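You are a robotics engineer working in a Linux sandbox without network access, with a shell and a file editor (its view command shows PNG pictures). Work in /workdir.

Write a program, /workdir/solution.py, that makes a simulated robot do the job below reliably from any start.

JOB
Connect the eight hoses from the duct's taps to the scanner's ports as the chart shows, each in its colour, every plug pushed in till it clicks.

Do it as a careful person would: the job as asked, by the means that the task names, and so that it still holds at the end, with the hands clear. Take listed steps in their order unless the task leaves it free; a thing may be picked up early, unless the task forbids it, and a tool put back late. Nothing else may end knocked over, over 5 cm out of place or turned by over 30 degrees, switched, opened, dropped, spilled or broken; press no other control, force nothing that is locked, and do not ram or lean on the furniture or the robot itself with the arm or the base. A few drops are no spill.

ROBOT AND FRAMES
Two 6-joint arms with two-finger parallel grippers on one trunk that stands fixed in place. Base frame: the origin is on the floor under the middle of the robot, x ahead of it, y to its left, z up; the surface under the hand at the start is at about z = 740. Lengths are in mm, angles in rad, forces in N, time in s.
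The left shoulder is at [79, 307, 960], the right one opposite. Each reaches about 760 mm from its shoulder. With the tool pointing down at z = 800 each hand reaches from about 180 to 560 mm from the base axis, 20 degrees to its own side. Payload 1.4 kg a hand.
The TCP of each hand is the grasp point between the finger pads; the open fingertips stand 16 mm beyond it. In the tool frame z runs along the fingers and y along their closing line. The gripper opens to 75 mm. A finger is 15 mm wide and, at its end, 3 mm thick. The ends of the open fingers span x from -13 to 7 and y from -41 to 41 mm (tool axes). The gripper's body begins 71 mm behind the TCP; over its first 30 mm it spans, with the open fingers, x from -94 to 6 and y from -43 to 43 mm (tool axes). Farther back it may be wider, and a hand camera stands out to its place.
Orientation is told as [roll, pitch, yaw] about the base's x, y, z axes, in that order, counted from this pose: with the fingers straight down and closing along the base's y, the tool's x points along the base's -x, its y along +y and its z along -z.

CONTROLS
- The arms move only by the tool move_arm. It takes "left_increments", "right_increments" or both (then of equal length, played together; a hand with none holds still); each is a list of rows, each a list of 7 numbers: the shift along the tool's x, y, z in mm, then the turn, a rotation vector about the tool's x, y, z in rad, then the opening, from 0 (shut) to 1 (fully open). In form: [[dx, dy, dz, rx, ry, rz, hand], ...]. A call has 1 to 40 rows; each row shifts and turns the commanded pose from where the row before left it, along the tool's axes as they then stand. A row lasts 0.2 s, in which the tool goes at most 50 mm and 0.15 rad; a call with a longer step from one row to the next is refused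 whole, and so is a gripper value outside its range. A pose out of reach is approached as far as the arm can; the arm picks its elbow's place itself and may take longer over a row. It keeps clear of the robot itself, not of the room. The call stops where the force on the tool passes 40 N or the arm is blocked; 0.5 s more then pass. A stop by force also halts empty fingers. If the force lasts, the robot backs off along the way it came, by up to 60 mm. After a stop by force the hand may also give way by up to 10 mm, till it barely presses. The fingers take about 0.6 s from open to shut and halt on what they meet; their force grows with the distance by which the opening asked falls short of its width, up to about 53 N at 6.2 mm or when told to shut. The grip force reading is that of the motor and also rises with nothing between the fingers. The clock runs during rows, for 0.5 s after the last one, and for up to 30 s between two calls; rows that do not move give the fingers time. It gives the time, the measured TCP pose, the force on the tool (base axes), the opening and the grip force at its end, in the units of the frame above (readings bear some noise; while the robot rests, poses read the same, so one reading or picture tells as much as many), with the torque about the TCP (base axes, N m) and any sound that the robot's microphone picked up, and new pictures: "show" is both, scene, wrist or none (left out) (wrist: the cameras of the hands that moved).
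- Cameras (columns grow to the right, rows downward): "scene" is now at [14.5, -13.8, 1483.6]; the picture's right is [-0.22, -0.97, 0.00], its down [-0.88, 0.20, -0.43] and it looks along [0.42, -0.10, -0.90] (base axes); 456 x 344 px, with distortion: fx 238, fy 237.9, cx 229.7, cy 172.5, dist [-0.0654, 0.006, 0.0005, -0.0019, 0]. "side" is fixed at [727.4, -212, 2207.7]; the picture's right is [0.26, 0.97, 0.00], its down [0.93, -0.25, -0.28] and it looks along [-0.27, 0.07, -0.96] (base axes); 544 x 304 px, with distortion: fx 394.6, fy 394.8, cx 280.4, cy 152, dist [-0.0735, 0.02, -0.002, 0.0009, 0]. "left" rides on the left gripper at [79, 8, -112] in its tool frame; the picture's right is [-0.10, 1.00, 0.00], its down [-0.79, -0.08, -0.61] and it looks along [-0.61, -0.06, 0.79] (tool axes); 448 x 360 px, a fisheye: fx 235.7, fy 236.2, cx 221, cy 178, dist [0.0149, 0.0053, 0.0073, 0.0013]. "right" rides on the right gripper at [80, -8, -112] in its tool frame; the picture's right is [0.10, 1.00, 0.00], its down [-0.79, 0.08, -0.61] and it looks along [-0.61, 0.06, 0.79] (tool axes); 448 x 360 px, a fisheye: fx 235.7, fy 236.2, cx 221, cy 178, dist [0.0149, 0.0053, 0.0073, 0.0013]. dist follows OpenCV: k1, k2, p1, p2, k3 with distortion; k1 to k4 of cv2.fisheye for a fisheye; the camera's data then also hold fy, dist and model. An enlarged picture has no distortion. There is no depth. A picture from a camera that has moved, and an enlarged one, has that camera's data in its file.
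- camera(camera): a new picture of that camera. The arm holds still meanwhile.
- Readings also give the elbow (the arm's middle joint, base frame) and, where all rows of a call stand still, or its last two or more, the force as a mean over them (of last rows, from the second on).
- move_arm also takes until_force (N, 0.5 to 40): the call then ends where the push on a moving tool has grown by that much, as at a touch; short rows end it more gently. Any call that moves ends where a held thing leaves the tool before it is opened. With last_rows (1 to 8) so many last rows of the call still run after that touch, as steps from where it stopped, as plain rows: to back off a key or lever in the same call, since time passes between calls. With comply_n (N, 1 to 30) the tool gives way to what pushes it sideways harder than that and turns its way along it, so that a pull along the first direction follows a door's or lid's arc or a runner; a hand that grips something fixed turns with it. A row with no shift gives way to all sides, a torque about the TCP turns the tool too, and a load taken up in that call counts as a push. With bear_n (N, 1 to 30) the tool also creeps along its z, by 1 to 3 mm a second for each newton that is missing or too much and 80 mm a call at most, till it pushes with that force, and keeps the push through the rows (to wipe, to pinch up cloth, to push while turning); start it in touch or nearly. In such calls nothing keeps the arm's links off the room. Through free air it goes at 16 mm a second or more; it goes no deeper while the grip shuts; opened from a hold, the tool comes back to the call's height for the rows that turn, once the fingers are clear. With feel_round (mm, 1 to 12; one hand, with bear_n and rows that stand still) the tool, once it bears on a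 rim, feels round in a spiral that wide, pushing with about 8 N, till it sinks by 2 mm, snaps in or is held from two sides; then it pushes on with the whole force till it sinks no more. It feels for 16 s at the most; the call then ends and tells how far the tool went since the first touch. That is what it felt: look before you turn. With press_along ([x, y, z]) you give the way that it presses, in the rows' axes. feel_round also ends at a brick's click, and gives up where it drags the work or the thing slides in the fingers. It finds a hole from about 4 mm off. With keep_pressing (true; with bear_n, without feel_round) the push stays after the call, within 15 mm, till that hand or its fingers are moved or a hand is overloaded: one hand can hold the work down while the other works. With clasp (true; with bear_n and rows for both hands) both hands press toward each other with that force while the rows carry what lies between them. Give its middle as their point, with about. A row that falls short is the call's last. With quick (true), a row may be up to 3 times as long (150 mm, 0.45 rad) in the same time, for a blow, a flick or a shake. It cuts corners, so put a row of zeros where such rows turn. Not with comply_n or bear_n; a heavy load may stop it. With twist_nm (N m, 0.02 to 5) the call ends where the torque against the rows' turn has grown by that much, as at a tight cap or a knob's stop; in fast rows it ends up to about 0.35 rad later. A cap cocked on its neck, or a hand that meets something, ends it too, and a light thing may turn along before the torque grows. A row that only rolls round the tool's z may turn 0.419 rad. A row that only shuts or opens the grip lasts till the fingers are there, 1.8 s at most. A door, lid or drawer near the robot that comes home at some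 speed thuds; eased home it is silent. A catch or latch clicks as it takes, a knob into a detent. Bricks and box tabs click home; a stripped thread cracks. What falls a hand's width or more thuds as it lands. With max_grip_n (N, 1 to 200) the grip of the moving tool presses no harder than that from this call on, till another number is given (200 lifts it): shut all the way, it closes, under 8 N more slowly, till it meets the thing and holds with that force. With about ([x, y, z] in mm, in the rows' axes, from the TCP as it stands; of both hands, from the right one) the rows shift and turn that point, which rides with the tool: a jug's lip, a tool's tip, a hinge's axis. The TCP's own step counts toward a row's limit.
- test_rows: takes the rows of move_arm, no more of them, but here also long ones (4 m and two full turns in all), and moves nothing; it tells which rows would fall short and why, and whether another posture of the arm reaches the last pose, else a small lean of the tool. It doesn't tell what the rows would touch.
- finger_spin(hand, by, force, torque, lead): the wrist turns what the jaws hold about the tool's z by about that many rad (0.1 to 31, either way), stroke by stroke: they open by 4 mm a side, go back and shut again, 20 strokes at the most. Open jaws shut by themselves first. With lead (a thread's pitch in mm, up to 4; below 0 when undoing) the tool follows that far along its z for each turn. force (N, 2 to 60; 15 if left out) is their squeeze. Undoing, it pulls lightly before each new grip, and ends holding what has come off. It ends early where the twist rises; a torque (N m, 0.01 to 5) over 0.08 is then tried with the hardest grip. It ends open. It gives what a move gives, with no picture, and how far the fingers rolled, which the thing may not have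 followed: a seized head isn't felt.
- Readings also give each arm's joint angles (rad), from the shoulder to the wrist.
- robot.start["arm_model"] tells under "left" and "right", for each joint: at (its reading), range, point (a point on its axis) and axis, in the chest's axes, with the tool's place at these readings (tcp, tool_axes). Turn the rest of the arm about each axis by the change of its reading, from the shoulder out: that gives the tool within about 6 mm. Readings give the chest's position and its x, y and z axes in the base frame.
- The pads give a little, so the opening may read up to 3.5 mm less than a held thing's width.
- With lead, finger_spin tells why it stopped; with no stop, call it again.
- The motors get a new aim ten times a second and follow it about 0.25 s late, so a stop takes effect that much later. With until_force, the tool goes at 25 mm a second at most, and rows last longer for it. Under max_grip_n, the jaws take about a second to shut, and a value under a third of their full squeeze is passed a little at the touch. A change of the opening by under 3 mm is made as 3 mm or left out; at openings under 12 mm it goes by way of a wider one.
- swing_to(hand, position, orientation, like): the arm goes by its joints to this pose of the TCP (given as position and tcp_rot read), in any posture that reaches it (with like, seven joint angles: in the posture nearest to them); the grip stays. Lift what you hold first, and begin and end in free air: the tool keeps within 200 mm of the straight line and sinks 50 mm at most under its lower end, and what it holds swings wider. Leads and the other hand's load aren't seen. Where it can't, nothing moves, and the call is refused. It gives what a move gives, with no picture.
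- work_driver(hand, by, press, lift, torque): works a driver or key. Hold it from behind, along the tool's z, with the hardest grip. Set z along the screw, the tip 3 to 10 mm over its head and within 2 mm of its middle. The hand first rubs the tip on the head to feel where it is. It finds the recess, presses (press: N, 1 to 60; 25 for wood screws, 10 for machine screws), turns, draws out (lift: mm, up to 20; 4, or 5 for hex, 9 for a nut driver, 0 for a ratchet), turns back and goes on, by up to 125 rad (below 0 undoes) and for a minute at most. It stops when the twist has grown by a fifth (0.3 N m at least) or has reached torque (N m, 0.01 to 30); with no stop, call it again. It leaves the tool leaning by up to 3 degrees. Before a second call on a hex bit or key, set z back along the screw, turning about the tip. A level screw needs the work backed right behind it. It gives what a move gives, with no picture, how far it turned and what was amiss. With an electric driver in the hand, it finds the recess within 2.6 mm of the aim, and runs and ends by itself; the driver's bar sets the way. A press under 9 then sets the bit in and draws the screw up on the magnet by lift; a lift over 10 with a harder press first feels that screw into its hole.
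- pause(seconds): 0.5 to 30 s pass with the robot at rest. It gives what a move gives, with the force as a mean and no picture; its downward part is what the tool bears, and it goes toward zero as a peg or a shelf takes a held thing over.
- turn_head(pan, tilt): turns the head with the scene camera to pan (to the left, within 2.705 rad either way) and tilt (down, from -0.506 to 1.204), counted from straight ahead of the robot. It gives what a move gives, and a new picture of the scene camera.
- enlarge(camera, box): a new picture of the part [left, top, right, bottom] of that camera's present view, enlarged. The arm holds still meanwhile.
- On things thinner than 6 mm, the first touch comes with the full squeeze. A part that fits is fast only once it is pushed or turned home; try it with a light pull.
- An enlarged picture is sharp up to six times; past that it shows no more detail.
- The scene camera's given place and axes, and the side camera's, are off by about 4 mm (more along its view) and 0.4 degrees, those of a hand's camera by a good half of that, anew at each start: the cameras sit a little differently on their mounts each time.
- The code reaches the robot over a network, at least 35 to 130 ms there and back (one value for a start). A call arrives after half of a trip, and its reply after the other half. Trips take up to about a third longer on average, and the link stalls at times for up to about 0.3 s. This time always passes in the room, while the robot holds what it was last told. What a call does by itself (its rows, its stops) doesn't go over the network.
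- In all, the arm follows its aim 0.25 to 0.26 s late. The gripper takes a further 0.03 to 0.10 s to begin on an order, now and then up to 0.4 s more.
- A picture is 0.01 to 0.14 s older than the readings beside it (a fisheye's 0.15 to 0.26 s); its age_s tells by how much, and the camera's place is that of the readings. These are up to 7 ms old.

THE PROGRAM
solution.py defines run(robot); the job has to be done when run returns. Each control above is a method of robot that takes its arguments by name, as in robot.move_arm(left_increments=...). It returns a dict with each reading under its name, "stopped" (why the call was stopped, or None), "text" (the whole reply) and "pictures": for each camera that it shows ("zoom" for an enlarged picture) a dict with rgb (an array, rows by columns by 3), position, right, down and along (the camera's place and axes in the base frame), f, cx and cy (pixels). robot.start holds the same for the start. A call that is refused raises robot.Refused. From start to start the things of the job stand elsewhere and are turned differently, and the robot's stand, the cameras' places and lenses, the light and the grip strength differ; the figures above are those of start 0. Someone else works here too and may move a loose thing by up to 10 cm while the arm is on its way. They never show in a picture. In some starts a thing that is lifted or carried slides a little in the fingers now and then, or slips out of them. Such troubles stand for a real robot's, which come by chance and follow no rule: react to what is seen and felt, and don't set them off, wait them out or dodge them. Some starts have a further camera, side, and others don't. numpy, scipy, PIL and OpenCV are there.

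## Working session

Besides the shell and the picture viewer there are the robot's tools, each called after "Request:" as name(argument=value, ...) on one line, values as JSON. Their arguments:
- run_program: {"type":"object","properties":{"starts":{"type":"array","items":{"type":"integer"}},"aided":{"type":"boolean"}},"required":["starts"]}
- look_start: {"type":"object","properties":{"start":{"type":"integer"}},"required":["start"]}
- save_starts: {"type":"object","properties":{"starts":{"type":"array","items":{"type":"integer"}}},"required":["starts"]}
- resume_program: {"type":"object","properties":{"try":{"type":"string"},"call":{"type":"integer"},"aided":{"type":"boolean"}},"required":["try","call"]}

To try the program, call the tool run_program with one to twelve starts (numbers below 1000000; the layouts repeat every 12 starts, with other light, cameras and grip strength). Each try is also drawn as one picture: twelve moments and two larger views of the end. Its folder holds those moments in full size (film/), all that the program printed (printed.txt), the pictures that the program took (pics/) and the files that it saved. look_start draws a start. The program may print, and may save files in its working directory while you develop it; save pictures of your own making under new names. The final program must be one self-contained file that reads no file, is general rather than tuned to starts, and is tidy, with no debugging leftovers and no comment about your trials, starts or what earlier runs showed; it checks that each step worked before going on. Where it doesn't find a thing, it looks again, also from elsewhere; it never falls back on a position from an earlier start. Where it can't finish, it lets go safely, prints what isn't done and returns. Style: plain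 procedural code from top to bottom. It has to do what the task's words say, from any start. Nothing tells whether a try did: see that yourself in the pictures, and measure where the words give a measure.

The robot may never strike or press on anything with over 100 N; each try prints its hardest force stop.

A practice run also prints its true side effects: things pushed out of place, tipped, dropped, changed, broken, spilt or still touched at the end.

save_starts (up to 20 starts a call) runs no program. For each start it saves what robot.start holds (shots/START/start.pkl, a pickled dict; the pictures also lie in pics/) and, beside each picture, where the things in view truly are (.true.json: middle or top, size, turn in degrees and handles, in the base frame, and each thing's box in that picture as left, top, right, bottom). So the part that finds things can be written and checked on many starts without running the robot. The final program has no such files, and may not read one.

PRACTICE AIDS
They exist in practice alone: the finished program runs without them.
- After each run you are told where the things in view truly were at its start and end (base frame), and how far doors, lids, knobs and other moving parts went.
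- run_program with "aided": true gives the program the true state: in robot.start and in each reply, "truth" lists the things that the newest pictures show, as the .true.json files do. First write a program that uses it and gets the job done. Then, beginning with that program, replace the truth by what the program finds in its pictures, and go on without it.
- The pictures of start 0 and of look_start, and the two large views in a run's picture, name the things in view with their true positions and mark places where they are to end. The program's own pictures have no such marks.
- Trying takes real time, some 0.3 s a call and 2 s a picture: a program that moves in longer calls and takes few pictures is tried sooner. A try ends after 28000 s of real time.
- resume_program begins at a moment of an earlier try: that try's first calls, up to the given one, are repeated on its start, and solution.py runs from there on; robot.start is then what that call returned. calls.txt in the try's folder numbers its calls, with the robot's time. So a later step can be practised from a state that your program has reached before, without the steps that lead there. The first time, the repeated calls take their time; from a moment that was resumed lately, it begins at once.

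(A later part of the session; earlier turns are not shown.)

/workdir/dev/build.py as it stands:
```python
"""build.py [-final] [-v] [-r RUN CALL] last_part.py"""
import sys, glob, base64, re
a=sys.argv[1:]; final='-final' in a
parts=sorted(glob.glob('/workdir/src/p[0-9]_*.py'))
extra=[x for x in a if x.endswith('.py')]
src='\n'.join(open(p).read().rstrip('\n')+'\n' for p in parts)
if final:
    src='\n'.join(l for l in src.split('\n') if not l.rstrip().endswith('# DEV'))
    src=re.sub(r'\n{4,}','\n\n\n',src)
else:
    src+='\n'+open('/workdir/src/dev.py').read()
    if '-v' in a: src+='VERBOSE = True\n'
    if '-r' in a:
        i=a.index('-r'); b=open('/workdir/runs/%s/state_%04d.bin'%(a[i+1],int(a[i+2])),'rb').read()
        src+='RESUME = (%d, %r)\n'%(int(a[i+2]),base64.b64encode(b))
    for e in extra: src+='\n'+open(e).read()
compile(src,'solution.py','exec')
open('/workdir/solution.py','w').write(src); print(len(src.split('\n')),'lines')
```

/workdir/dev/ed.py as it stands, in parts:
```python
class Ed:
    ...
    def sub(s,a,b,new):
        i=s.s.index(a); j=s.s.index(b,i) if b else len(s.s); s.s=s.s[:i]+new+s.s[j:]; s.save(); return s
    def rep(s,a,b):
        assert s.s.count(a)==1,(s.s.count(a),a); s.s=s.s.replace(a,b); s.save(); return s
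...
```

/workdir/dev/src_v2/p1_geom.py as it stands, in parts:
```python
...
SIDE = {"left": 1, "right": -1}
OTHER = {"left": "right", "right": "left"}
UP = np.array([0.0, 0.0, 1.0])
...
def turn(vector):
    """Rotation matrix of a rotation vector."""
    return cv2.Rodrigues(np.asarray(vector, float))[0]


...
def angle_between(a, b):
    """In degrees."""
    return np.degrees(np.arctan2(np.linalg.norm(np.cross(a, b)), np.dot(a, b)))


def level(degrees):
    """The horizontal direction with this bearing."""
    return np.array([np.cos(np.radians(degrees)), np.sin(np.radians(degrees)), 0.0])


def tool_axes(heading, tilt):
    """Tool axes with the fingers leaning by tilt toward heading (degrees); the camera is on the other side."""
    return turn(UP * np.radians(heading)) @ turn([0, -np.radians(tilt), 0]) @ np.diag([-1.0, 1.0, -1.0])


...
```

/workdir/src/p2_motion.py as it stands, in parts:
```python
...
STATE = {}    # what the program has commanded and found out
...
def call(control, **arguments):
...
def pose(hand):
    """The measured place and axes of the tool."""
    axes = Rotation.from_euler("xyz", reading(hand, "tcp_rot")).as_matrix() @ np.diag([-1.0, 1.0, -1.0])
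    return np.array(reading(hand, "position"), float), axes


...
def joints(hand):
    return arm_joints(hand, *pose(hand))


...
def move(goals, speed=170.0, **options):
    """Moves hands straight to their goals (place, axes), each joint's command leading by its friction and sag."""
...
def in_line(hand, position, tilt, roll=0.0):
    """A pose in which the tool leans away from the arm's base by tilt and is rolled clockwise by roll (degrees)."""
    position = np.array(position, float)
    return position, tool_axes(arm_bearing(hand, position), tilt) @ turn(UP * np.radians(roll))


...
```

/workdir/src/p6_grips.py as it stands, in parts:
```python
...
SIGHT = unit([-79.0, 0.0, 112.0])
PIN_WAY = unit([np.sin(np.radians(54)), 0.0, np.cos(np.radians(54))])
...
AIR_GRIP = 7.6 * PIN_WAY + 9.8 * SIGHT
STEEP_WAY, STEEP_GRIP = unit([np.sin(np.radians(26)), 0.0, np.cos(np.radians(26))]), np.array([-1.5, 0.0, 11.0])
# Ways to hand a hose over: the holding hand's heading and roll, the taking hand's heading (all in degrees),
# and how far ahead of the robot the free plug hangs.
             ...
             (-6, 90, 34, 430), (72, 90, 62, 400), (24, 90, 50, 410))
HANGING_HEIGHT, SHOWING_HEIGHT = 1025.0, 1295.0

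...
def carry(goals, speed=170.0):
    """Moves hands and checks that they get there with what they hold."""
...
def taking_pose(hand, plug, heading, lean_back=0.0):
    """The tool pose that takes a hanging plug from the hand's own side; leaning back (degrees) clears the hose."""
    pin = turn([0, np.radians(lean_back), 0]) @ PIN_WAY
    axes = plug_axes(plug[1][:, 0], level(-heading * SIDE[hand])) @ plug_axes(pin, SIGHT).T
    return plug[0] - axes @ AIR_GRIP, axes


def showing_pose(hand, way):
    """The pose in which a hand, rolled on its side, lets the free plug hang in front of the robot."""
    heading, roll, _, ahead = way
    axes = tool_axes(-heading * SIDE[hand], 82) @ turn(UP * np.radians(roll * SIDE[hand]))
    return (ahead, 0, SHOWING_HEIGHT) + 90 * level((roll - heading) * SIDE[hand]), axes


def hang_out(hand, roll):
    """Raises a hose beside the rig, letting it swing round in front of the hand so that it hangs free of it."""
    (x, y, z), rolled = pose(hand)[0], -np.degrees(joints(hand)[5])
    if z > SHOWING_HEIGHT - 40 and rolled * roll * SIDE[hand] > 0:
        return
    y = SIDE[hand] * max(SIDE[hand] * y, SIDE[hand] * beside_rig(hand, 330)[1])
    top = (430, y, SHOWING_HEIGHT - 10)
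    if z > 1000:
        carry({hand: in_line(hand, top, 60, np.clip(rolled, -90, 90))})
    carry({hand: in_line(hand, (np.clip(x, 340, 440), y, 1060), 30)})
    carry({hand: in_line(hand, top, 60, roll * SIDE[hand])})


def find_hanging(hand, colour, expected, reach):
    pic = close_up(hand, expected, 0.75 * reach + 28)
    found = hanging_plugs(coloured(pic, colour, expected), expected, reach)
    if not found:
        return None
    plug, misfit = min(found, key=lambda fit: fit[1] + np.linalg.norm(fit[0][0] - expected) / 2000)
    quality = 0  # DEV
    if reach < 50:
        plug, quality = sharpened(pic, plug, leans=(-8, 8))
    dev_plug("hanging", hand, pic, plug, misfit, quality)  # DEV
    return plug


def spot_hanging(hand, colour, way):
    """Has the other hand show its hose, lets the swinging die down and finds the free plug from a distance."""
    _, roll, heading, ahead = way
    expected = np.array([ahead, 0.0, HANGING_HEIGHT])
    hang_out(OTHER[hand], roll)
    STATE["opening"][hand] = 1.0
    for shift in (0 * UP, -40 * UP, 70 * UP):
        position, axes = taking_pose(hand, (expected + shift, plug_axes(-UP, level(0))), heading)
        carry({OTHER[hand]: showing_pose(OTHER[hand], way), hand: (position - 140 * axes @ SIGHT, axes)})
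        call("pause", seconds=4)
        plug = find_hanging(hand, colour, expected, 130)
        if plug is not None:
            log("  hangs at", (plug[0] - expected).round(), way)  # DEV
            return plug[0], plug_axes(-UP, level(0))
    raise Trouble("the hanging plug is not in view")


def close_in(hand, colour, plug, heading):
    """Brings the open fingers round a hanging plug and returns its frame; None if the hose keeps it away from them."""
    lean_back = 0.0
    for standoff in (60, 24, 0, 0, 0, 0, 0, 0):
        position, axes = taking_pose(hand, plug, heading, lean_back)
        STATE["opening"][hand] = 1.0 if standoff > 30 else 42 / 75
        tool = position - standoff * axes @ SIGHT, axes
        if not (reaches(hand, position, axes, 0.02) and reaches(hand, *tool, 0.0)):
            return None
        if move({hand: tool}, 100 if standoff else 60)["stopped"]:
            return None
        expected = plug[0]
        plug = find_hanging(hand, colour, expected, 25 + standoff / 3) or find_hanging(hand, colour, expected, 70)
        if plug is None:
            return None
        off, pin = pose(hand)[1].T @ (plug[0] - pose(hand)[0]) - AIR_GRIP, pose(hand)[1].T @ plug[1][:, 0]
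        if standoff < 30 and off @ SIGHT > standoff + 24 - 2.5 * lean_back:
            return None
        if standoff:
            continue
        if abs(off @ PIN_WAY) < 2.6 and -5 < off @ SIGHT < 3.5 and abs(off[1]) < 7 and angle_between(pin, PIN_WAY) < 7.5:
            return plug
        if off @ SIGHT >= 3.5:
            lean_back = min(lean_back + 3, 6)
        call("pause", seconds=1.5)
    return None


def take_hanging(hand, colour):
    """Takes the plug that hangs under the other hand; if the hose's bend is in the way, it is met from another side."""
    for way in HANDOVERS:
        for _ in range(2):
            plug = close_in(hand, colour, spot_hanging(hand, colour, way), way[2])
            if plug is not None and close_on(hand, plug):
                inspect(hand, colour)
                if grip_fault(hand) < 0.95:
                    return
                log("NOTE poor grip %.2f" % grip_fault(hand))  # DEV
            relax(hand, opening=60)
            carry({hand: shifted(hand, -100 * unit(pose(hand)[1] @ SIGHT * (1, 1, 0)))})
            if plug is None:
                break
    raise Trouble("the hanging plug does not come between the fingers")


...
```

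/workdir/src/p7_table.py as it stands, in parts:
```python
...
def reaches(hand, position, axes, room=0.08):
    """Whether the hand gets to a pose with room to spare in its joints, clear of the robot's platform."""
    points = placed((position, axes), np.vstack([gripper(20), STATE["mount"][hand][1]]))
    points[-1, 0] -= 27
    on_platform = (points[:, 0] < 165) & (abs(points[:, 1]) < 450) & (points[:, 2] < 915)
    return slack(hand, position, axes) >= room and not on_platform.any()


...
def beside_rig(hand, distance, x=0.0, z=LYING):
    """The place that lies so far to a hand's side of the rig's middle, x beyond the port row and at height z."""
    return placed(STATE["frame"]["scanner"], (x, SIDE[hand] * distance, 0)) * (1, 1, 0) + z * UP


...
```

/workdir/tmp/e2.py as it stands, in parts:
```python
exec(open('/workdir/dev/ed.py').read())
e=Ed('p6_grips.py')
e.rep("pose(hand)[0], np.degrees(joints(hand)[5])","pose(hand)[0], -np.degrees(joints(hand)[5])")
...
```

```bash
cd /workdir && cat dev/e30.py; cat dev/sum.py; python3 dev/sum.py runs/042_start*; cat runs/044_start6/out.txt | cut -c1-200
```

```text
def run(robot):
    dev_restore(robot)
    hand, colour = "left", "blue"
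    turn_head(0, 0.85)
    def shot(): dev_image("head", overlay(close_up("scene", [(345, 0, 1000), (430, 0, 1290)], 70)))
    way = HANDOVERS[0]
    plug = spot_hanging(hand, colour, way); shot()
    for standoff in (60, 30, 15, 0):
        position, axes = taking_pose(hand, plug, way[2], 0)
        STATE["opening"][hand] = 1.0
        move({hand: (position - standoff * axes @ SIGHT, axes)}, 60)
        p = find_hanging(hand, colour, plug[0], 45); shot()
        if standoff > 20: plug = p
    dev_image("full", overlay(balanced(hand, call("camera", camera=hand)["pictures"][hand])))
    dev_image("other", overlay(balanced("right", call("camera", camera="right")["pictures"]["right"])))
import sys,re,glob
for d in sys.argv[1:]:
    L=open(d+'/out.txt').read().split('\n'); print('##',d); cur=''
    for l in L:
        t=l[12:]; n=l[:4].strip()
        if t.startswith('======'):
            if cur: print(cur)
            cur=n+' '+''.join(re.findall(r"'(\w)'",t))+':'
        elif t.startswith('choices'): cur+=' S'
        elif t.startswith('pinched'): cur+=' P(%s)'%t.split()[1]
        elif t.startswith('lying'): cur+='l'
        elif t.startswith('  hangs at'): cur+=' H'+('' if '(87, 90' in t else re.search(r'\((-?\d+, -?)',t).group(1).replace(', ',''))
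        elif t.startswith('hanging'): cur+='h'
        elif t.startswith('standing'): cur+='~'
        elif t.startswith('faults'): cur+=' f'+'/'.join(re.findall(r'\d\.\d+',t))
        elif t.startswith('ENTER'): w=t.split(); cur+=' %s%s'%(w[2],'+' if w[-1]=='True' else '-')
        elif t.startswith('SEAL'): w=t.split(); cur+=' %s:%s/%.1f'%(w[2],w[3],float(w[4])) if (w[3]!='14' or float(w[4])<5.5) else ''
        elif t.startswith('SEAT'): w=t.split(); cur+=' %s@%s'%(w[2],w[3])
        elif t.startswith('LOST'): cur+=' LOST(%s)'%n
        elif t.startswith('TROUBLE'): cur+=' !%s[%s]'%(n,t[8:])
        elif t.startswith('NOTE'): cur+=' <%s>'%t[5:]
        elif '!!' in t and ('stopped' in t or 'thud' in t):
            cur+=' (%s %s)'%(n,' '.join(k for k in ('thud','blocked','left the tool','force','body') if k in t))
    print(cur)
## runs/042_start0
 508  766.4 hanging l [ 331.    2. 1013.] pin 20.0 y -14.8 dep 147.2 th 64.5 side -31.2 roll 19 mis 0.07 q 0.00 w 75.0
 508  766.4   hangs at [-14.   2. -12.] (87, 90, 90, 345)
 511  769.3 hanging l [ 330.  -15. 1013.] pin 9.6 y -1.2 dep 86.3 th 61.8 side -30.9 roll -11 mis 0.06 q 0.86 w 75.0
 514  774.5 hanging l [ 328.  -15. 1013.] pin 8.9 y 1.0 dep 40.1 th 53.9 side -0.1 roll -8 mis 0.07 q 0.86 w 75.0
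 517  777.1 hanging l [ 328.  -15. 1013.] pin 8.9 y 0.9 dep 24.7 th 54.3 side -0.3 roll -8 mis 0.10 q 0.84 w 75.0
 520  779.7 hanging l [ 326.  -26. 1014.] pin 6.4 y -2.4 dep 21.0 th 55.7 side -0.3 roll -13 mis 0.15 q 0.82 w 75.0Traceback (most recent call last):
  File "/workdir/dev/sum.py", line 12, in <module>
    elif t.startswith('  hangs at'): cur+=' H'+('' if '(87, 90' in t else re.search(r'\((-?\d+, -?)',t).group(1).replace(', ',''))
                                                                          ^^^^^^^^^^^^^^^^^^^^^^^^^^^^^^^^^^^
AttributeError: 'NoneType' object has no attribute 'group'
```

```bash
cd /workdir && python3 - <<'E'
import re
s=open('dev/sum.py').read()
s=s.replace("""cur+=' H'+('' if '(87, 90' in t else re.search(r'\\((-?\\d+, -?)',t).group(1).replace(', ',''))""","""m=re.search(r'\\((-?\\d+),',t); cur+=' H'+('' if not m or m.group(1)=='87' else m.group(1))""")
open('dev/sum.py','w').write(s)
E
python3 dev/sum.py runs/042_start*; cat dev/hang.py
```

```text
## runs/042_start0
13 D2: Slllh Hhhh f0.47/0.12 D+ 2+ D@28 2@34
80 C5: Slllh Hhhhh f0.47/0.31 C+ 5+ (146 force) C@28 5@36
156 B1: Slllh Hhhhh f0.48/0.34 B+ 1+ B@28 1@34
228 A3: S P(4.0) Slllh Hhhhh f0.44/0.34 A+ 3+ (318 force) A@28 3@34
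326 E7: Sllllh Hhhh f0.26/0.54 E+ 7+ E@28 7@28
396 F4: Slllllh Hhhhh f0.96/0.86 F+ 4+ F@28 4@28
472 G8: S P(3.8) Slllll !515[the fingers do not get down to the plug]
516 G8: Slllll !538[the fingers do not get down to the plug]
539 G8: Slllll !561[the fingers do not get down to the plug]
562 G8: S P(3.6) Slllh Hhhhh f0.56/0.87 !620[a place is out of reach]
621 G8: f0.57/0.88 !624[a place is out of reach]
625 G8: f0.61/0.87 !628[a place is out of reach]
639 G8: Slllll !661[the fingers do not get down to the plug]
662 G8: Sl !673[a place is out of reach]
674 H6: S P(3.0) Slllh Hhhhhhhh f0.71/0.86 H- H- H+ 6+ H@28 6@28
## runs/042_start1
13 D2: Slllh Hhhh f0.76/0.29 D+ 2+ D@28 2@34
82 C5: Sl !96[the plug is not where it was seen]
97 C5: S P(3.4) S P(3.4) S P(3.4) Slllh Hhhh f0.61/0.42 C+ 5+ C@28 5@40
235 B1: S P(3.0) Slllh Hhhh Hhhhh <poor grip 2.07>h Hhhhhh f0.67/0.5 B+ 1+ B@28 1@28
361 A3: S P(0.0) !377[the fingers did not close on the hose]
379 A3: S P(0.0) !394[the fingers did not close on the hose]
396 A3: S P(0.0) !411[the fingers did not close on the hose]
413 A3: S P(3.0) S !444[the plug is not where it was seen]
445 A3: S !456[the plug is not where it was seen]
457 A3: S !468[the plug is not where it was seen]
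469 A3: Slllh Hhhhhh f0.71/0.45 A+ 3+ A@28 3@34
558 E7: Sllllh Hhhh f0.35/0.63 E+ 7+ E@28 7@28
635 F4: Slllh Hhhh f0.6/0.65 F+ 4+ F@28 4@28
705 G8: Slllll !728[the fingers do not get down to the plug]
729 G8: S P(3.4) Slllllh Hhhh f0.47/0.62 !790[a place is out of reach]
791 G8: f0.5/0.69 !794[a place is out of reach]
805 G8: Slllll !827[the fingers do not get down to the plug]
828 G8: S P(3.4) Slllh Hhhh f0.2/0.35 !883[a place is out of reach]
884 G8: f0.2/0.41 !887[a place is out of reach]
898 G8: Slllll !920[the fingers do not get down to the plug]
921 G8: S P(3.4) Slllh Hhhh f0.44/0.42 !976[a place is out of reach]
987 H6: S P(3.4) S P(3.4) S P(4.2) Sllllh Hhhh f0.41/0.75 H- H+ 6+ !1139[the plug has shifted in the fingers]
## runs/042_start10
13 D2: Slllh Hhhh f0.66/0.17 D+ 2+ D@28 2@28
79 C5: Slllh Hhhh f0.69/0.19 C+ 5- 5+ (171 blocked) C@34 5@28
177 B1: Sllllh Hhhhh f0.8/0.49 B- B+ 1+ B@28 1@28
263 A3: S P(3.1) Slllllh Hhhh f0.58/0.17 A+ 3- 3+ A@28 3@34
384 E7: Slllh Hhhhh f0.31/0.74 E+ 7- 7+ E@28 7@28
532 F4: Slllh Hhhhh f0.28/0.46 F+ 4+ F@28 4@34
607 G8: Slllh Hhhhh f0.53/0.56 G+ 8+ G@28 8@28
712 H6: S P(2.6) S P(3.9) S P(3.4) Slllll !795[the fingers do not get down to the plug]
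796 H6: S P(3.6) S P(3.1) Slllh Hhhh f0.26/0.51 H+ 6+ H@28 6@28
## runs/042_start11
13 D2: Slllh Hhhhh f0.64/0.37 D+ 2+ (76 force) D@28 2@28
82 C5: Slllh Hhhhhh f0.61/0.41 C+ 5+ C@28 5@28
157 B1: S P(3.7) Slllh Hhhhhh f0.55/0.53 B+ 1+ B@28 1@28
252 A3: S P(3.7) Slllll !295[the fingers do not get down to the plug]
296 A3: S P(4.0) Slllh Hhhh f0.58/0.19 A- A+ 3+ A@28 3@28
406 E7: Slllh Hhhhh f0.43/0.74 E+ 7+ E@28 7@28
480 F4: Slllh Hhhhh f0.79/0.7 F+ 4+ F@28 4@28
559 G8: Slllh Hhhhh f0.45/0.64 G+ 8+ G@28 8@28
631 H6: S !643[the plug is not where it was seen]
644 H6: S P(3.1) Slllh Hhhh f0.56/0.63 H+ 6+ H@28 6@28
## runs/042_start2
13 D2: Slllh Hhhh f0.6/0.45 D+ 2+ D@28~~~~ 2@38s
94 C5: Slllh Hhhhh f0.6/0.39 C+ 5+ C@28~~~ 5@38s
185 B1: S P(4.0) Slllh Hhhhh f0.67/0.32 B+ 1+ B@28~~~~ 1@38s
294 A3: S P(3.7) Slllh Hhhhh f0.61/0.38 A- A+ 3+ A@28~~~ 3@44s
421 E7: Slllllh Hhhhh f0.34/0.68 E+ 7+ E@28~~~~ 7@32s
510 F4: Slllh Hhhh f0.21/0.58 F+ 4+ F@34~~~~ 4@32s
593 G8: Sllllh Hhhh Hh Hhhhhhh Hhhh !664[the hanging plug does not come between the fingers]
665 G8:h Hhhh Hhh Hhhhhhhh f0.13/1.24h Hhhhh Hhhhhh f0.14/0.47 G+ 8+ G@34 8@26
779 H6: S P(3.4) Sllllh Hhhhh f0.32/0.58 H+ 6+ H@34~~~~ 6@38s
## runs/042_start3
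13 D2: Slllh Hhhh f0.62/0.36 D+ 2+ D@28 2@28
82 C5: Slllh Hhhh f0.58/0.69 C+ 5+ C@28 5@34
155 B1: Slllh Hhhhh f0.73/0.51 B+ 1+ B@28 (225 force) 1@28
227 A3: S P(3.7) Slllh Hhhh f0.72/0.49 A+ 3+ A@28 3@28
319 E7: Slllh Hhhhh f0.66/0.55 E+ 7+ E@28 7@28
388 F4: Slllh Hhhh f0.35/0.53 F+ 4+ F@28 4@28
460 G8: Slllh Hhhh f0.36/0.55 G+ 8+ G@28 (532 force) 8@28
534 H6: S P(2.2) S P(3.7) S P(2.8) Slllh Hhhh f0.23/0.53 H+ 6+ H@28 (661 force) 6@28
## runs/042_start4
13 D2: Slllh Hhhh f0.79/0.4 D+ 2+ D@28 2@28
79 C5: Sllllh Hhhhh f0.72/0.37 C+ 5+ C@28 (154 force) 5@34
156 B1: Slllllh Hhhh f0.81/0.28 B+ 1+ B@28 1@28
233 A3: S P(2.0) Slllh Hhhhh f0.76/0.3 A+ 3+ A@28 3@34
326 E7: Slllh Hhhhh f0.4/0.74 E+ 7+ E@28 7@28
410 F4: Slllh Hhhhh f0.65/0.74 F+ 4+ F@28 4@28
488 G8: Slllh Hhhhh f0.5/0.76 G+ 8+ G@28 8@28
558 H6: S P(3.1) S P(3.7) Slllh Hhhhh f0.25/0.77 H+ 6+ H@28 6@28
## runs/042_start5
15 D2: Slllh Hhhh f0.73/0.43 D+ 2+ D@28 (83 force) 2@34
85 C5: Slllh Hhhh f0.66/0.17 C+ 5+ C@28 (157 force) 5@34
159 B1: Slllll !182[the fingers do not get down to the plug]
183 B1: Slllh Hhhh LOST(214) !214[the fingers did not close on the plug]
216 B1:h Hhhhhhhh Hhhh f0.75/0.33 B+ !465[the pin does not find hole 1]
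476 B1: Slllh Hhhhhhhhhh Hhhh f0.53/0.16 B+ 1+ B@28 1@28
573 A3: S P(3.1) Slllh Hhhh f0.9/0.51 A- A- A- A- A+ 3+ A@28~ 3@32s
752 E7: Slllh Hhhhh f0.43/0.48 E+ 7+ E@28 7@28
825 F4: S P(3.8) S P(3.6) Slllh Hhhhh f0.51/0.86 F+ 4+ F@28 4@28
936 G8: S P(3.4) S P(3.6) S P(3.8) S P(3.6) S P(3.0) S P(3.1) Slllh Hhhh f0.33/0.48 !1092[a place is out of reach]
1093 G8: f0.37/0.46 !1096[a place is out of reach]
1097 G8: f0.33/0.45 !1100[a place is out of reach]
1111 G8: Slllh Hhhh f0.37/0.82 !1146[a place is out of reach]
1147 G8: f0.4/0.81 !1150[a place is out of reach]
1151 G8: f0.41/0.78 !1154[a place is out of reach]
1165 G8: Slllll !1187[the fingers do not get down to the plug]
1188 G8: S P(3.8) Sllllh Hhhhh f0.44/0.55 G+ 8- 8+ G@28 8@28
1318 H6: Slllllh Hhhhh f0.32/0.41 H- H+ 6+ H@28 6@28
## runs/042_start6
13 D2: Slllh Hhhh f0.67/0.24 D+ 2+ D@28 (77 force) 2@28
79 C5: Slllh Hhhhhhh f0.56/0.31 C+ 5+ C@28 5@28
156 B1: Slllh Hhhhh f0.55/0.33 B+ 1+ B@28 1@28
228 A3: S P(3.4) Slllh Hhhh f0.47/0.43 A+ 3+ A@28 3@28
317 E7: Slllh Hhhhh f0.34/0.51 E+ 7+ E@28 7@28
392 F4: Slllh Hhhhh f0.43/0.39 F+ 4+ F@28 4@28
464 G8: Slllllh Hhhh !503[a place is out of reach]
504 G8:h Hhhhhh Hhhhhhhhhh Hhhhh Hhhh !571[the hanging plug does not come between the fingers]
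572 G8:h Hhhhhhh Hhhhhh Hhhhh Hhhhh !634[the hanging plug does not come between the fingers]
642 G8: Slllh Hhhhhh Hhhhh Hhhh Hhhhhh !718[the hanging plug does not come between the fingers]
719 G8:h Hhh !727[a place is out of reach]
728 G8:h Hhh Hhhhhhhhhh Hhhhh Hhhhhhhhh !801[the hanging plug does not come between the fingers]
809 G8: Slllh Hhh Hhhhhhhhhh Hhh Hh !879[the hanging plug does not come between the fingers]
880 G8:h Hhh Hhhhhhhhhh Hhhh Hhhhhh !942[the hanging plug does not come between the fingers]
950 H6: Slllh Hhh Hhhhhhhhhh Hhhh Hhhh !1027[the hanging plug does not come between the fingers]
1028 H6:h Hhh Hhhhhhhhhh Hhh Hhhh !1083[the hanging plug does not come between the fingers]
1084 H6:h Hhh Hhhhhhhhhh Hhhh Hhh !1139[the hanging plug does not come between the fingers]
1147 H6: Slllh Hhh Hhhhhhhhhh Hhh Hh !1217[the hanging plug does not come between the fingers]
1218 H6:h Hhh Hhhhhhhhhh Hhhh Hhhh !1275[the hanging plug does not come between the fingers]
1276 H6:h Hhh Hhhhhhhhhh Hhh Hhhh !1330[the hanging plug does not come between the fingers]
1338 H6: Slllh Hhh Hhhhhhhhhh Hhh Hh !1408[the hanging plug does not come between the fingers]
1409 H6:h Hhh Hhhhhhhhhh Hhhh Hhhhhhh !1474[the hanging plug does not come between the fingers]
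## runs/042_start7
13 D2: Slllh Hhhh f0.53/0.4 D+ 2+ D@28 2@34
80 C5: Slllh Hhhh f0.54/0.71 C+ 5+ C@28 5@34
153 B1: Slllh Hhhh f0.53/0.45 B+ 1+ B@28 1@32
224 A3: Slllh Hhhhh f0.75/0.33 A+ 3+ A@28 (302 force) 3@34
304 E7: Slllh Hhhh f0.31/0.4 E+ 7+ E@28 7@28
376 F4: Slllh Hhhh f0.1/0.55 F+ 4+ F@34 4@28
448 G8: Slllh Hhhhh f0.55/0.74 G+ 8+ G@28 8@28
518 H6: S P(2.9) Slllh Hhhhh f0.39/0.44 H+ 6+ H@28 6@28
## runs/042_start8
13 D2: Slllh Hhhhh f0.39/0.19 D+ 2+ D@28~~~~ 2@32s
94 C5: Slllh Hhhh f0.84/0.26 C+ 5- 5+ C@28~~ 5@32s
194 B1: Slllh Hhhh f0.47/0.36 B+ 1+ B@28~~~ !268[an arm was held up]
## runs/042_start9
13 D2: Slllh Hhhhh f0.55/0.24 D+ 2+ D@28 2@28
83 C5: Slllh Hhhhh f0.65/0.34 C+ 5+ C@28 5@28
156 B1: Slllh Hhhh f0.65/0.32 B- B+ 1+ B@28 1@28
242 A3: S !254[the plug is not where it was seen]
255 A3: S P(3.8) Slllh Hhhh f0.57/0.09 A+ 3+ A@28 3@28
343 E7: S P(3.1) S P(4.3) S P(3.8) S P(0.0) !419[the fingers did not close on the hose]
421 E7: S P(3.1) S !452[the plug is not where it was seen]
453 E7: S P(3.1) S P(3.1) S P(3.1) S P(3.1) Sllllh Hhhhhh (575 left the tool) !575[an arm was held up] LOST(575)
584 E7: Slllll !606[the fingers do not get down to the plug]
607 E7: S P(2.9) Sllllh Hhhhh f0.51/0.59 E+ 7+ E@28 7@28
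703 F4: S P(3.6) S P(2.9) Slllll !766[the fingers do not get down to the plug]
767 F4: Sllllh Hhhhhh f0.16/0.6 F+ 4+ F@28 4@34
851 G8: S P(3.1) Slllllh Hhhhh f0.26/0.55 G+ 8+ G@28 8@28
955 H6: S S P(3.8) S S P(3.1) S Slll !1030[the plug is not where it was seen]
1031 H6: S Slllll !1058[the fingers do not get down to the plug]
1059 H6: S Sllllh Hhhh f0.86/0.27 H+ 6- 6+ H@28 6@28
import sys,re
for d in sys.argv[1:]:
    cur=None;prev=''
    for l in open(d+'/out.txt'):
        t=l[12:]
        m=re.search(r'pin (\S+) y (\S+) dep (\S+) th (\S+) side (\S+)',t)
        if t.startswith('hanging'): 
            prev='(%s %s %s)'%tuple('%.0f'%float(m.group(k)) for k in (3,4,5))
            if cur is not None: cur+=prev
        elif t.startswith('  hangs at'):
            if cur: print(cur)
            cur=d[-7:]+' '+l[:4]+' '+t[11:].strip()+prev
        elif cur and (t.startswith('held') or t.startswith('TROUBLE')):
            print(cur,'=>',t[:6], m and 'th %s dep %s'%(m.group(4),m.group(3))); cur=None
```

```bash
cd /workdir && python3 dev/hang.py runs/042_start{0,1,2,3,4,5,7,9,10,11} | cut -c1-230 | awk 'NR%2==0 || length($0)>135' | head -90
```

```text
_start0  105 [ 11. -21.  26.] -15 90(129 15 -13)(116 58 -13)(38 52 0)(14 54 -0)(8 56 1) => held r th 56.4 dep 8.8
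_start0  273 [ 11. -18.  26.] -15 90(132 19 -13)(114 58 -12)(37 51 -0)(15 53 -0)(7 57 1) => held r th 56.6 dep 7.7
_start0  427 [ 31. -22.   5.] -15 90(172 56 12)(73 58 12)(33 56 1)(14 54 -1)(6 57 -0) => held l th 55.0 dep 6.3
_start0  718 [ 30. -26.   8.] -15 90(176 43 -4)(70 38 11)(34 60 -7)(15 55 -1)(14 55 1)(11 51 10)(-4 65 -9)(11 58 -2) => held l th 57.3 dep 14.3
_start1  181 [-47.  -7.   6.] -15 90(143 55 3)(72 58 5)(36 54 -0)(9 55 1) => held r th 54.8 dep 9.5
_start1  291 [-42.  12.  43.] 78 34(118 46 6)(80 42 7)(31 54 1)(14 54 -0)(7 56 0) => held r th 35.6 dep -6.6
_start1  493 [  6. -25.  21.] -15 90(125 12 -10)(119 54 -13)(39 58 1)(12 55 0)(14 54 0)(10 56 0) => held r th 56.4 dep 9.7
_start1  660 [23. -6.  5.] -15 90(156 56 7)(88 59 6)(33 55 0)(13 54 -0) => held l th 50.5 dep 13.5
_start1  872 [ 37. -18. -14.] -15 90(168 44 6)(75 51 2)(33 55 0)(10 54 0) => held l th 55.2 dep 9.6
_start1 1074 [ 20. -22.   8.] -15 90(171 30 18)(70 39 19)(30 43 -1)(12 54 -0) => held l th 54.7 dep 12.3
_start2  119 [ 5.  6. 29.] -15 90(156 53 -17)(90 58 -15)(37 53 1)(14 54 0)(8 56 0) => held r th 56.3 dep 8.5
_start2  339 [-3.  3. 37.] -15 90(152 50 -23)(96 58 -22)(36 53 0)(15 55 0)(12 56 0) => held r th 56.2 dep 11.9
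_start2  535 [-17.   6. -28.] -15 90(144 62 -16)(70 65 -14)(33 55 0)(9 55 -1) => held l th 54.4 dep 6.9
_start2  631 [ -1. -23.  75.] 78 34(160 40 -7)(189 44 8)
_start2  655 [ 11. -29.  67.] 48 50(178 43 -2)(70 46 1)(32 60 -1)(54 60 -8) => TROUBL None
_start2  678 [ -2. -35.  39.] 78 34(165 44 -4)(50 60 -2)(147 13 3)
_start2  716 [-9. -5. 58.] -15 90(144 48 -3)(59 74 -4)(46 52 1)(46 49 -1)(149 33 3)
_start2  827 [ 28. -14.  -1.] -15 90(164 54 7)(79 58 8)(33 56 0)(14 54 0)(6 57 -0) => held l th 56.6 dep 7.4
_start3  107 [25. -5. 20.] -15 90(146 50 -10)(97 57 -10)(34 54 0)(13 54 -0) => held r th 52.5 dep 13.9
_start3  272 [-23. -12.  -7.] -15 90(139 57 11)(78 64 11)(35 54 -0)(10 54 0) => held r th 56.9 dep 7.3
_start3  413 [21. -9. 20.] -15 90(159 55 13)(83 56 12)(34 54 0)(13 54 -1) => held l th 54.7 dep 12.0
_start3  619 [ 21. -14.  23.] -15 90(165 51 9)(76 51 14)(35 53 0)(9 54 -0) => held l th 55.6 dep 8.4
_start4  107 [32. -3.  8.] -15 90(147 55 -8)(88 57 -9)(32 54 0)(16 54 0)(12 56 -0) => held r th 56.0 dep 12.4
_start4  278 [28.  8. 12.] -15 90(159 54 -9)(82 57 -8)(32 55 0)(15 54 -1)(10 57 0) => held r th 56.3 dep 9.7
_start4  435 [ 20. -10.  35.] -15 90(160 51 11)(82 56 9)(34 54 -0)(14 55 -0)(10 56 -1) => held l th 55.1 dep 12.1
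_start4  623 [ 22. -10.  34.] -15 90(160 52 10)(83 55 9)(36 54 0)(14 54 -0)(7 57 -1) => held l th 55.8 dep 7.3
_start5  110 [-21. -17. -19.] -15 90(134 61 11)(75 65 11)(36 55 -1)(10 54 1) => held r th 53.4 dep 9.8
_start5  219 [  8. -38.  32.] -15 90(112 10 -17)(117 58 -23)(34 53 0)(21 59 1)(26 58 1)(26 60 0)(20 61 3)(129 38 17)
_start5  500 [24. -0.  6.] -15 90(150 53 -14)(77 48 -25)(46 60 6)(19 57 2)(28 54 -2)(25 56 -1)(19 60 -3)(22 60 -1)(24 60 1)(120 52 12)
_start5  618 [22.  5. 11.] -15 90(156 54 -10)(85 58 -9)(35 53 -1)(10 56 2) => held r th 54.4 dep 12.5
_start5  890 [ 12. -20.  40.] -15 90(170 47 12)(71 53 10)(32 54 0)(14 54 0)(8 56 -1) => held l th 57.0 dep 7.8
_start5 1135 [ 29. -13.  21.] -15 90(163 50 6)(88 48 10)(29 55 -0)(12 54 0) => held l th 53.6 dep 11.9
_start5 1349 [ 35. -19.  19.] -15 90(169 49 10)(75 45 4)(30 57 4)(12 53 -0)(9 54 -0) => held l th 55.3 dep 8.8
_start7  105 [-30. -11.   2.] -15 90(141 57 10)(79 62 9)(38 54 1)(8 54 0) => held r th 53.1 dep 6.6
_start7  249 [15. 11. 28.] -15 90(161 52 -13)(86 55 -12)(36 54 1)(14 54 1)(5 57 -1) => held r th 56.2 dep 6.4
_start7  401 [-16.   4. -24.] -15 90(147 61 -14)(70 64 -10)(36 54 0)(10 54 0) => held l th 53.8 dep 9.5
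_start7  563 [ 27. -17.   5.] -15 90(168 57 11)(77 57 11)(33 55 0)(17 53 1)(8 57 0) => held l th 57.1 dep 8.5
_start9  108 [22. 13. 11.] -15 90(164 53 -19)(91 57 -18)(35 54 -0)(13 55 -0)(9 56 0) => held r th 56.1 dep 8.7
_start9  299 [19.  1. 13.] -15 90(151 30 -14)(97 53 -18)(39 54 -1)(10 54 -1) => held r th 53.8 dep 10.6
_start9  655 [ 23. -20.  17.] -15 90(169 53 6)(83 53 9)(36 53 -0)(18 54 1)(12 56 0) => held l th 56.0 dep 12.6
_start9  902 [22.  2. 21.] -15 90(149 33 11)(102 56 9)(36 54 -0)(15 53 -0)(8 56 0) => held l th 56.4 dep 8.2
start10   34 [-13.  -5. -33.] -15 90(145 62 10)(67 66 11)(33 55 0)(9 54 -0) => held r th 54.1 dep 8.0
start10  205 [27.  9. -0.] -15 90(161 56 -14)(79 58 -15)(32 56 0)(18 54 -0)(8 58 2) => held r th 57.8 dep 8.5
start10  409 [  2. -16.  42.] -15 90(166 49 16)(83 54 14)(37 54 0)(14 54 -1)(8 57 -0) => held l th 58.7 dep 7.0
start10  632 [  4. -18.  40.] -15 90(168 50 16)(84 54 15)(36 54 0)(14 54 -1)(7 57 -0) => held l th 56.6 dep 7.7
start11   34 [10. 15. 16.] -15 90(164 55 -9)(78 59 -8)(32 55 -0)(14 54 -0)(9 56 1) => held r th 56.4 dep 8.6
start11  202 [28.  3.  1.] -15 90(154 34 9)(75 56 7)(33 54 -1)(17 54 0)(16 54 1)(11 58 -0) => held r th 58.2 dep 11.6
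start11  431 [ 11. -19.  20.] -15 90(169 54 11)(72 60 11)(31 55 0)(14 53 -0)(8 56 0) => held l th 57.5 dep 7.2
start11  584 [ 10. -14.  17.] -15 90(166 55 12)(74 59 11)(32 55 1)(14 54 0)(8 57 -0) => held l th 57.3 dep 6.1
```

```bash
cd /workdir && cat dev/ed.py && python3 - <<'E'
exec(open('/workdir/dev/ed.py').read())
e=Ed('p6_grips.py')
e.sub('# Ways to hand a hose over','HANGING_HEIGHT, SHOWING','''# Ways to hand a hose over: the holding hand's heading, the taking hand's heading and by how much it leans back
# (all in degrees), and how far ahead of the robot the free plug hangs.
HANDOVERS = ((87, 90, 0, 345), (87, 90, 7, 345), (-6, 34, 4, 430), (-6, 34, 7, 430), (72, 62, 7, 400), (24, 50, 7, 410))
''')
e.sub('def showing_pose','def find_hanging','''def showing_pose(hand, way):
    """The pose in which a hand, rolled on its side, lets the free plug hang in front of the robot."""
    heading, _, _, ahead = way
    axes = tool_axes(-heading * SIDE[hand], 82) @ turn(UP * np.radians(90 * SIDE[hand]))
    return (ahead, 0, SHOWING_HEIGHT) + 90 * level((90 - heading) * SIDE[hand]), axes


def hang_out(hand):
    """Raises a hose beside the rig, letting it swing round in front of the hand so that it hangs free of it."""
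    x, y, z = pose(hand)[0]
    if z > SHOWING_HEIGHT - 40:
        return
    y = SIDE[hand] * max(SIDE[hand] * y, SIDE[hand] * beside_rig(hand, 330)[1])
    top = (430, y, SHOWING_HEIGHT - 10)
    if z > 1000:
        carry({hand: in_line(hand, top, 60, np.clip(-np.degrees(joints(hand)[5]), -90, 90))})
    carry({hand: in_line(hand, (np.clip(x, 340, 440), y, 1060), 30)})
    carry({hand: in_line(hand, top, 60, 90 * SIDE[hand])})


''')
e.rep('''    _, roll, heading, ahead = way
''','''    _, heading, _, ahead = way
''')
e.rep('hang_out(OTHER[hand], roll)','hang_out(OTHER[hand])')
e.sub('def close_in','def take_hanging','''def close_in(hand, colour, plug, way):
    """Brings the open fingers round a hanging plug and returns its frame; None if the hose keeps it away from them.

    A hand that leans back from the start, to leave a bent hose room, also stays wide open.
    """
    _, heading, lean_back, _ = way
    roomy, untouched = lean_back > 0, plug[1]
    for standoff in (60, 24, 0, 0, 0, 0, 0):
        position, axes = taking_pose(hand, (plug[0], untouched), heading, lean_back)
        STATE["opening"][hand] = 1.0 if standoff > 30 or roomy else 42 / 75
        tool = position - standoff * axes @ SIGHT, axes
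        if not (reaches(hand, position, axes, 0.02) and reaches(hand, *tool, 0.0)):
            return None
        if move({hand: tool}, 100 if standoff else 60)["stopped"]:
            return None
        expected = plug[0]
        plug = find_hanging(hand, colour, expected, 25 + standoff / 3) or find_hanging(hand, colour, expected, 70)
        if plug is None:
            return None
        off, pin = pose(hand)[1].T @ (plug[0] - pose(hand)[0]) - AIR_GRIP, pose(hand)[1].T @ plug[1][:, 0]
        if standoff < 30 and off @ SIGHT > standoff + 24 - 2 * lean_back:
            return None
        if standoff or off @ SIGHT < 3.5:
            untouched = plug[1]
        if standoff:
            continue
        if (abs(off @ PIN_WAY) < 2.6 and -5 < off @ SIGHT < 3.5 + 1.5 * roomy and abs(off[1]) < 7
                and angle_between(pin, PIN_WAY) < 8.5):
            return plug
        if off @ SIGHT >= 3.5:
            lean_back = min(lean_back + 3, 7)
        call("pause", seconds=1.5)
    return None


''')
e.rep("spot_hanging(hand, colour, way), way[2])","spot_hanging(hand, colour, way), way)")
E
grep -n "def close_in" -A3 src/p6_grips.py | head; python3 dev/build.py -r runs/042_start6 504
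```

```text
class Ed:
    def __init__(s,f): s.f='/workdir/src/'+f; s.s=open(s.f).read()
    def sub(s,a,b,new):
        i=s.s.index(a); j=s.s.index(b,i) if b else len(s.s); s.s=s.s[:i]+new+s.s[j:]; s.save(); return s
    def rep(s,a,b):
        assert s.s.count(a)==1,(s.s.count(a),a); s.s=s.s.replace(a,b); s.save(); return s
    def save(s): open(s.f,'w').write(s.s)
143:def close_in(hand, colour, plug, way):
144-    """Brings the open fingers round a hanging plug and returns its frame; None if the hose keeps it away from them.
145-
146-    A hand that leans back from the start, to leave a bent hose room, also stays wide open.Traceback (most recent call last):
  File "/workdir/dev/build.py", line 14, in <module>
    i=a.index('-r'); b=open('/workdir/runs/%s/state_%04d.bin'%(a[i+1],int(a[i+2])),'rb').read()
                       ~~~~^^^^^^^^^^^^^^^^^^^^^^^^^^^^^^^^^^^^^^^^^^^^^^^^^^^^^^^^^^^^^
FileNotFoundError: [Errno 2] No such file or directory: '/workdir/runs/runs/042_start6/state_0504.bin'
```

```bash
cd /workdir && python3 dev/build.py -r 042_start6 504 && ls runs | tail -5
```

```text
1810 lines
042_start7
042_start8
042_start9
043_start6
044_start6
```

Request:
resume_program(try="042_start6", call=504, aided=true)

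```text
start 6: the program ran to its end; ended at 2271 s after 849 calls; force stops 0; side effects: none; picture: runs/045_start6/film.png
truly, at the start (base frame, mm): red test hose middle [303.0, 443.0, 744.0]; red hose plug middle [297.0, 340.0, 747.0], turned -171.0 degrees; red hose plug middle [339.0, 346.0, 747.0], turned -171.0 degrees; red test hose middle [426.0, 326.0, 744.0]; red hose plug middle [461.0, 230.0, 747.0], turned -148.0 degrees; red hose plug middle [497.0, 252.0, 747.0], turned -148.0 degrees; red test hose middle [488.0, 448.0, 744.0]; red hose plug middle [476.0, 346.0, 747.0], turned -175.0 degrees; red hose plug middle [517.0, 350.0, 747.0], turned -175.0 degrees; red test hose middle [574.0, 366.0, 744.0]; red hose plug middle [599.0, 266.0, 747.0], turned -154.0 degrees; red hose plug middle [637.0, 285.0, 747.0], turned -154.0 degrees; blue test hose middle [320.0, -392.0, 745.0]; blue hose plug middle [304.0, -290.0, 747.0], turned -2.0 degrees; blue hose plug middle [349.0, -293.0, 747.0], turned -4.0 degrees; blue test hose middle [367.0, -350.0, 744.0]
truly, at the end (base frame, mm): red test hose middle [474.0, 109.0, 865.0]; red hose plug middle [387.0, 155.0, 790.0], turned -18.0 degrees; red hose plug middle [555.0, 105.0, 856.0], turned 42.0 degrees; red test hose middle [456.0, 186.0, 909.0]; red hose plug middle [555.0, 185.0, 856.0], turned 50.0 degrees; red hose plug middle [387.0, 197.0, 790.0], turned -63.0 degrees; red test hose middle [464.0, 87.0, 903.0]; red hose plug middle [555.0, 145.0, 856.0], turned 59.0 degrees; red hose plug middle [387.0, 29.0, 790.0], turned -59.0 degrees; red test hose middle [466.0, 163.0, 904.0]; red hose plug middle [555.0, 225.0, 856.0], turned 69.0 degrees; red hose plug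 middle [387.0, 113.0, 790.0], turned -64.0 degrees; blue test hose middle [461.0, -26.0, 908.0]; blue hose plug middle [555.0, -5.0, 856.0], turned 138.0 degrees; blue hose plug middle [387.0, -55.0, 790.0], turned -114.0 degrees; blue test hose middle [466.0, 19.0, 904.0]
blue hose from G to 8: the hanging plug does not come between the fingers
blue hose from G to 8: the hanging plug does not come between the fingers
blue hose from G to 8: the hanging plug does not come between the fingers
blue hose from G to 8: the hanging plug does not come between the fingers
blue hose from G to 8: the hanging plug does not come between the fingers
8 done 4 clicked
```

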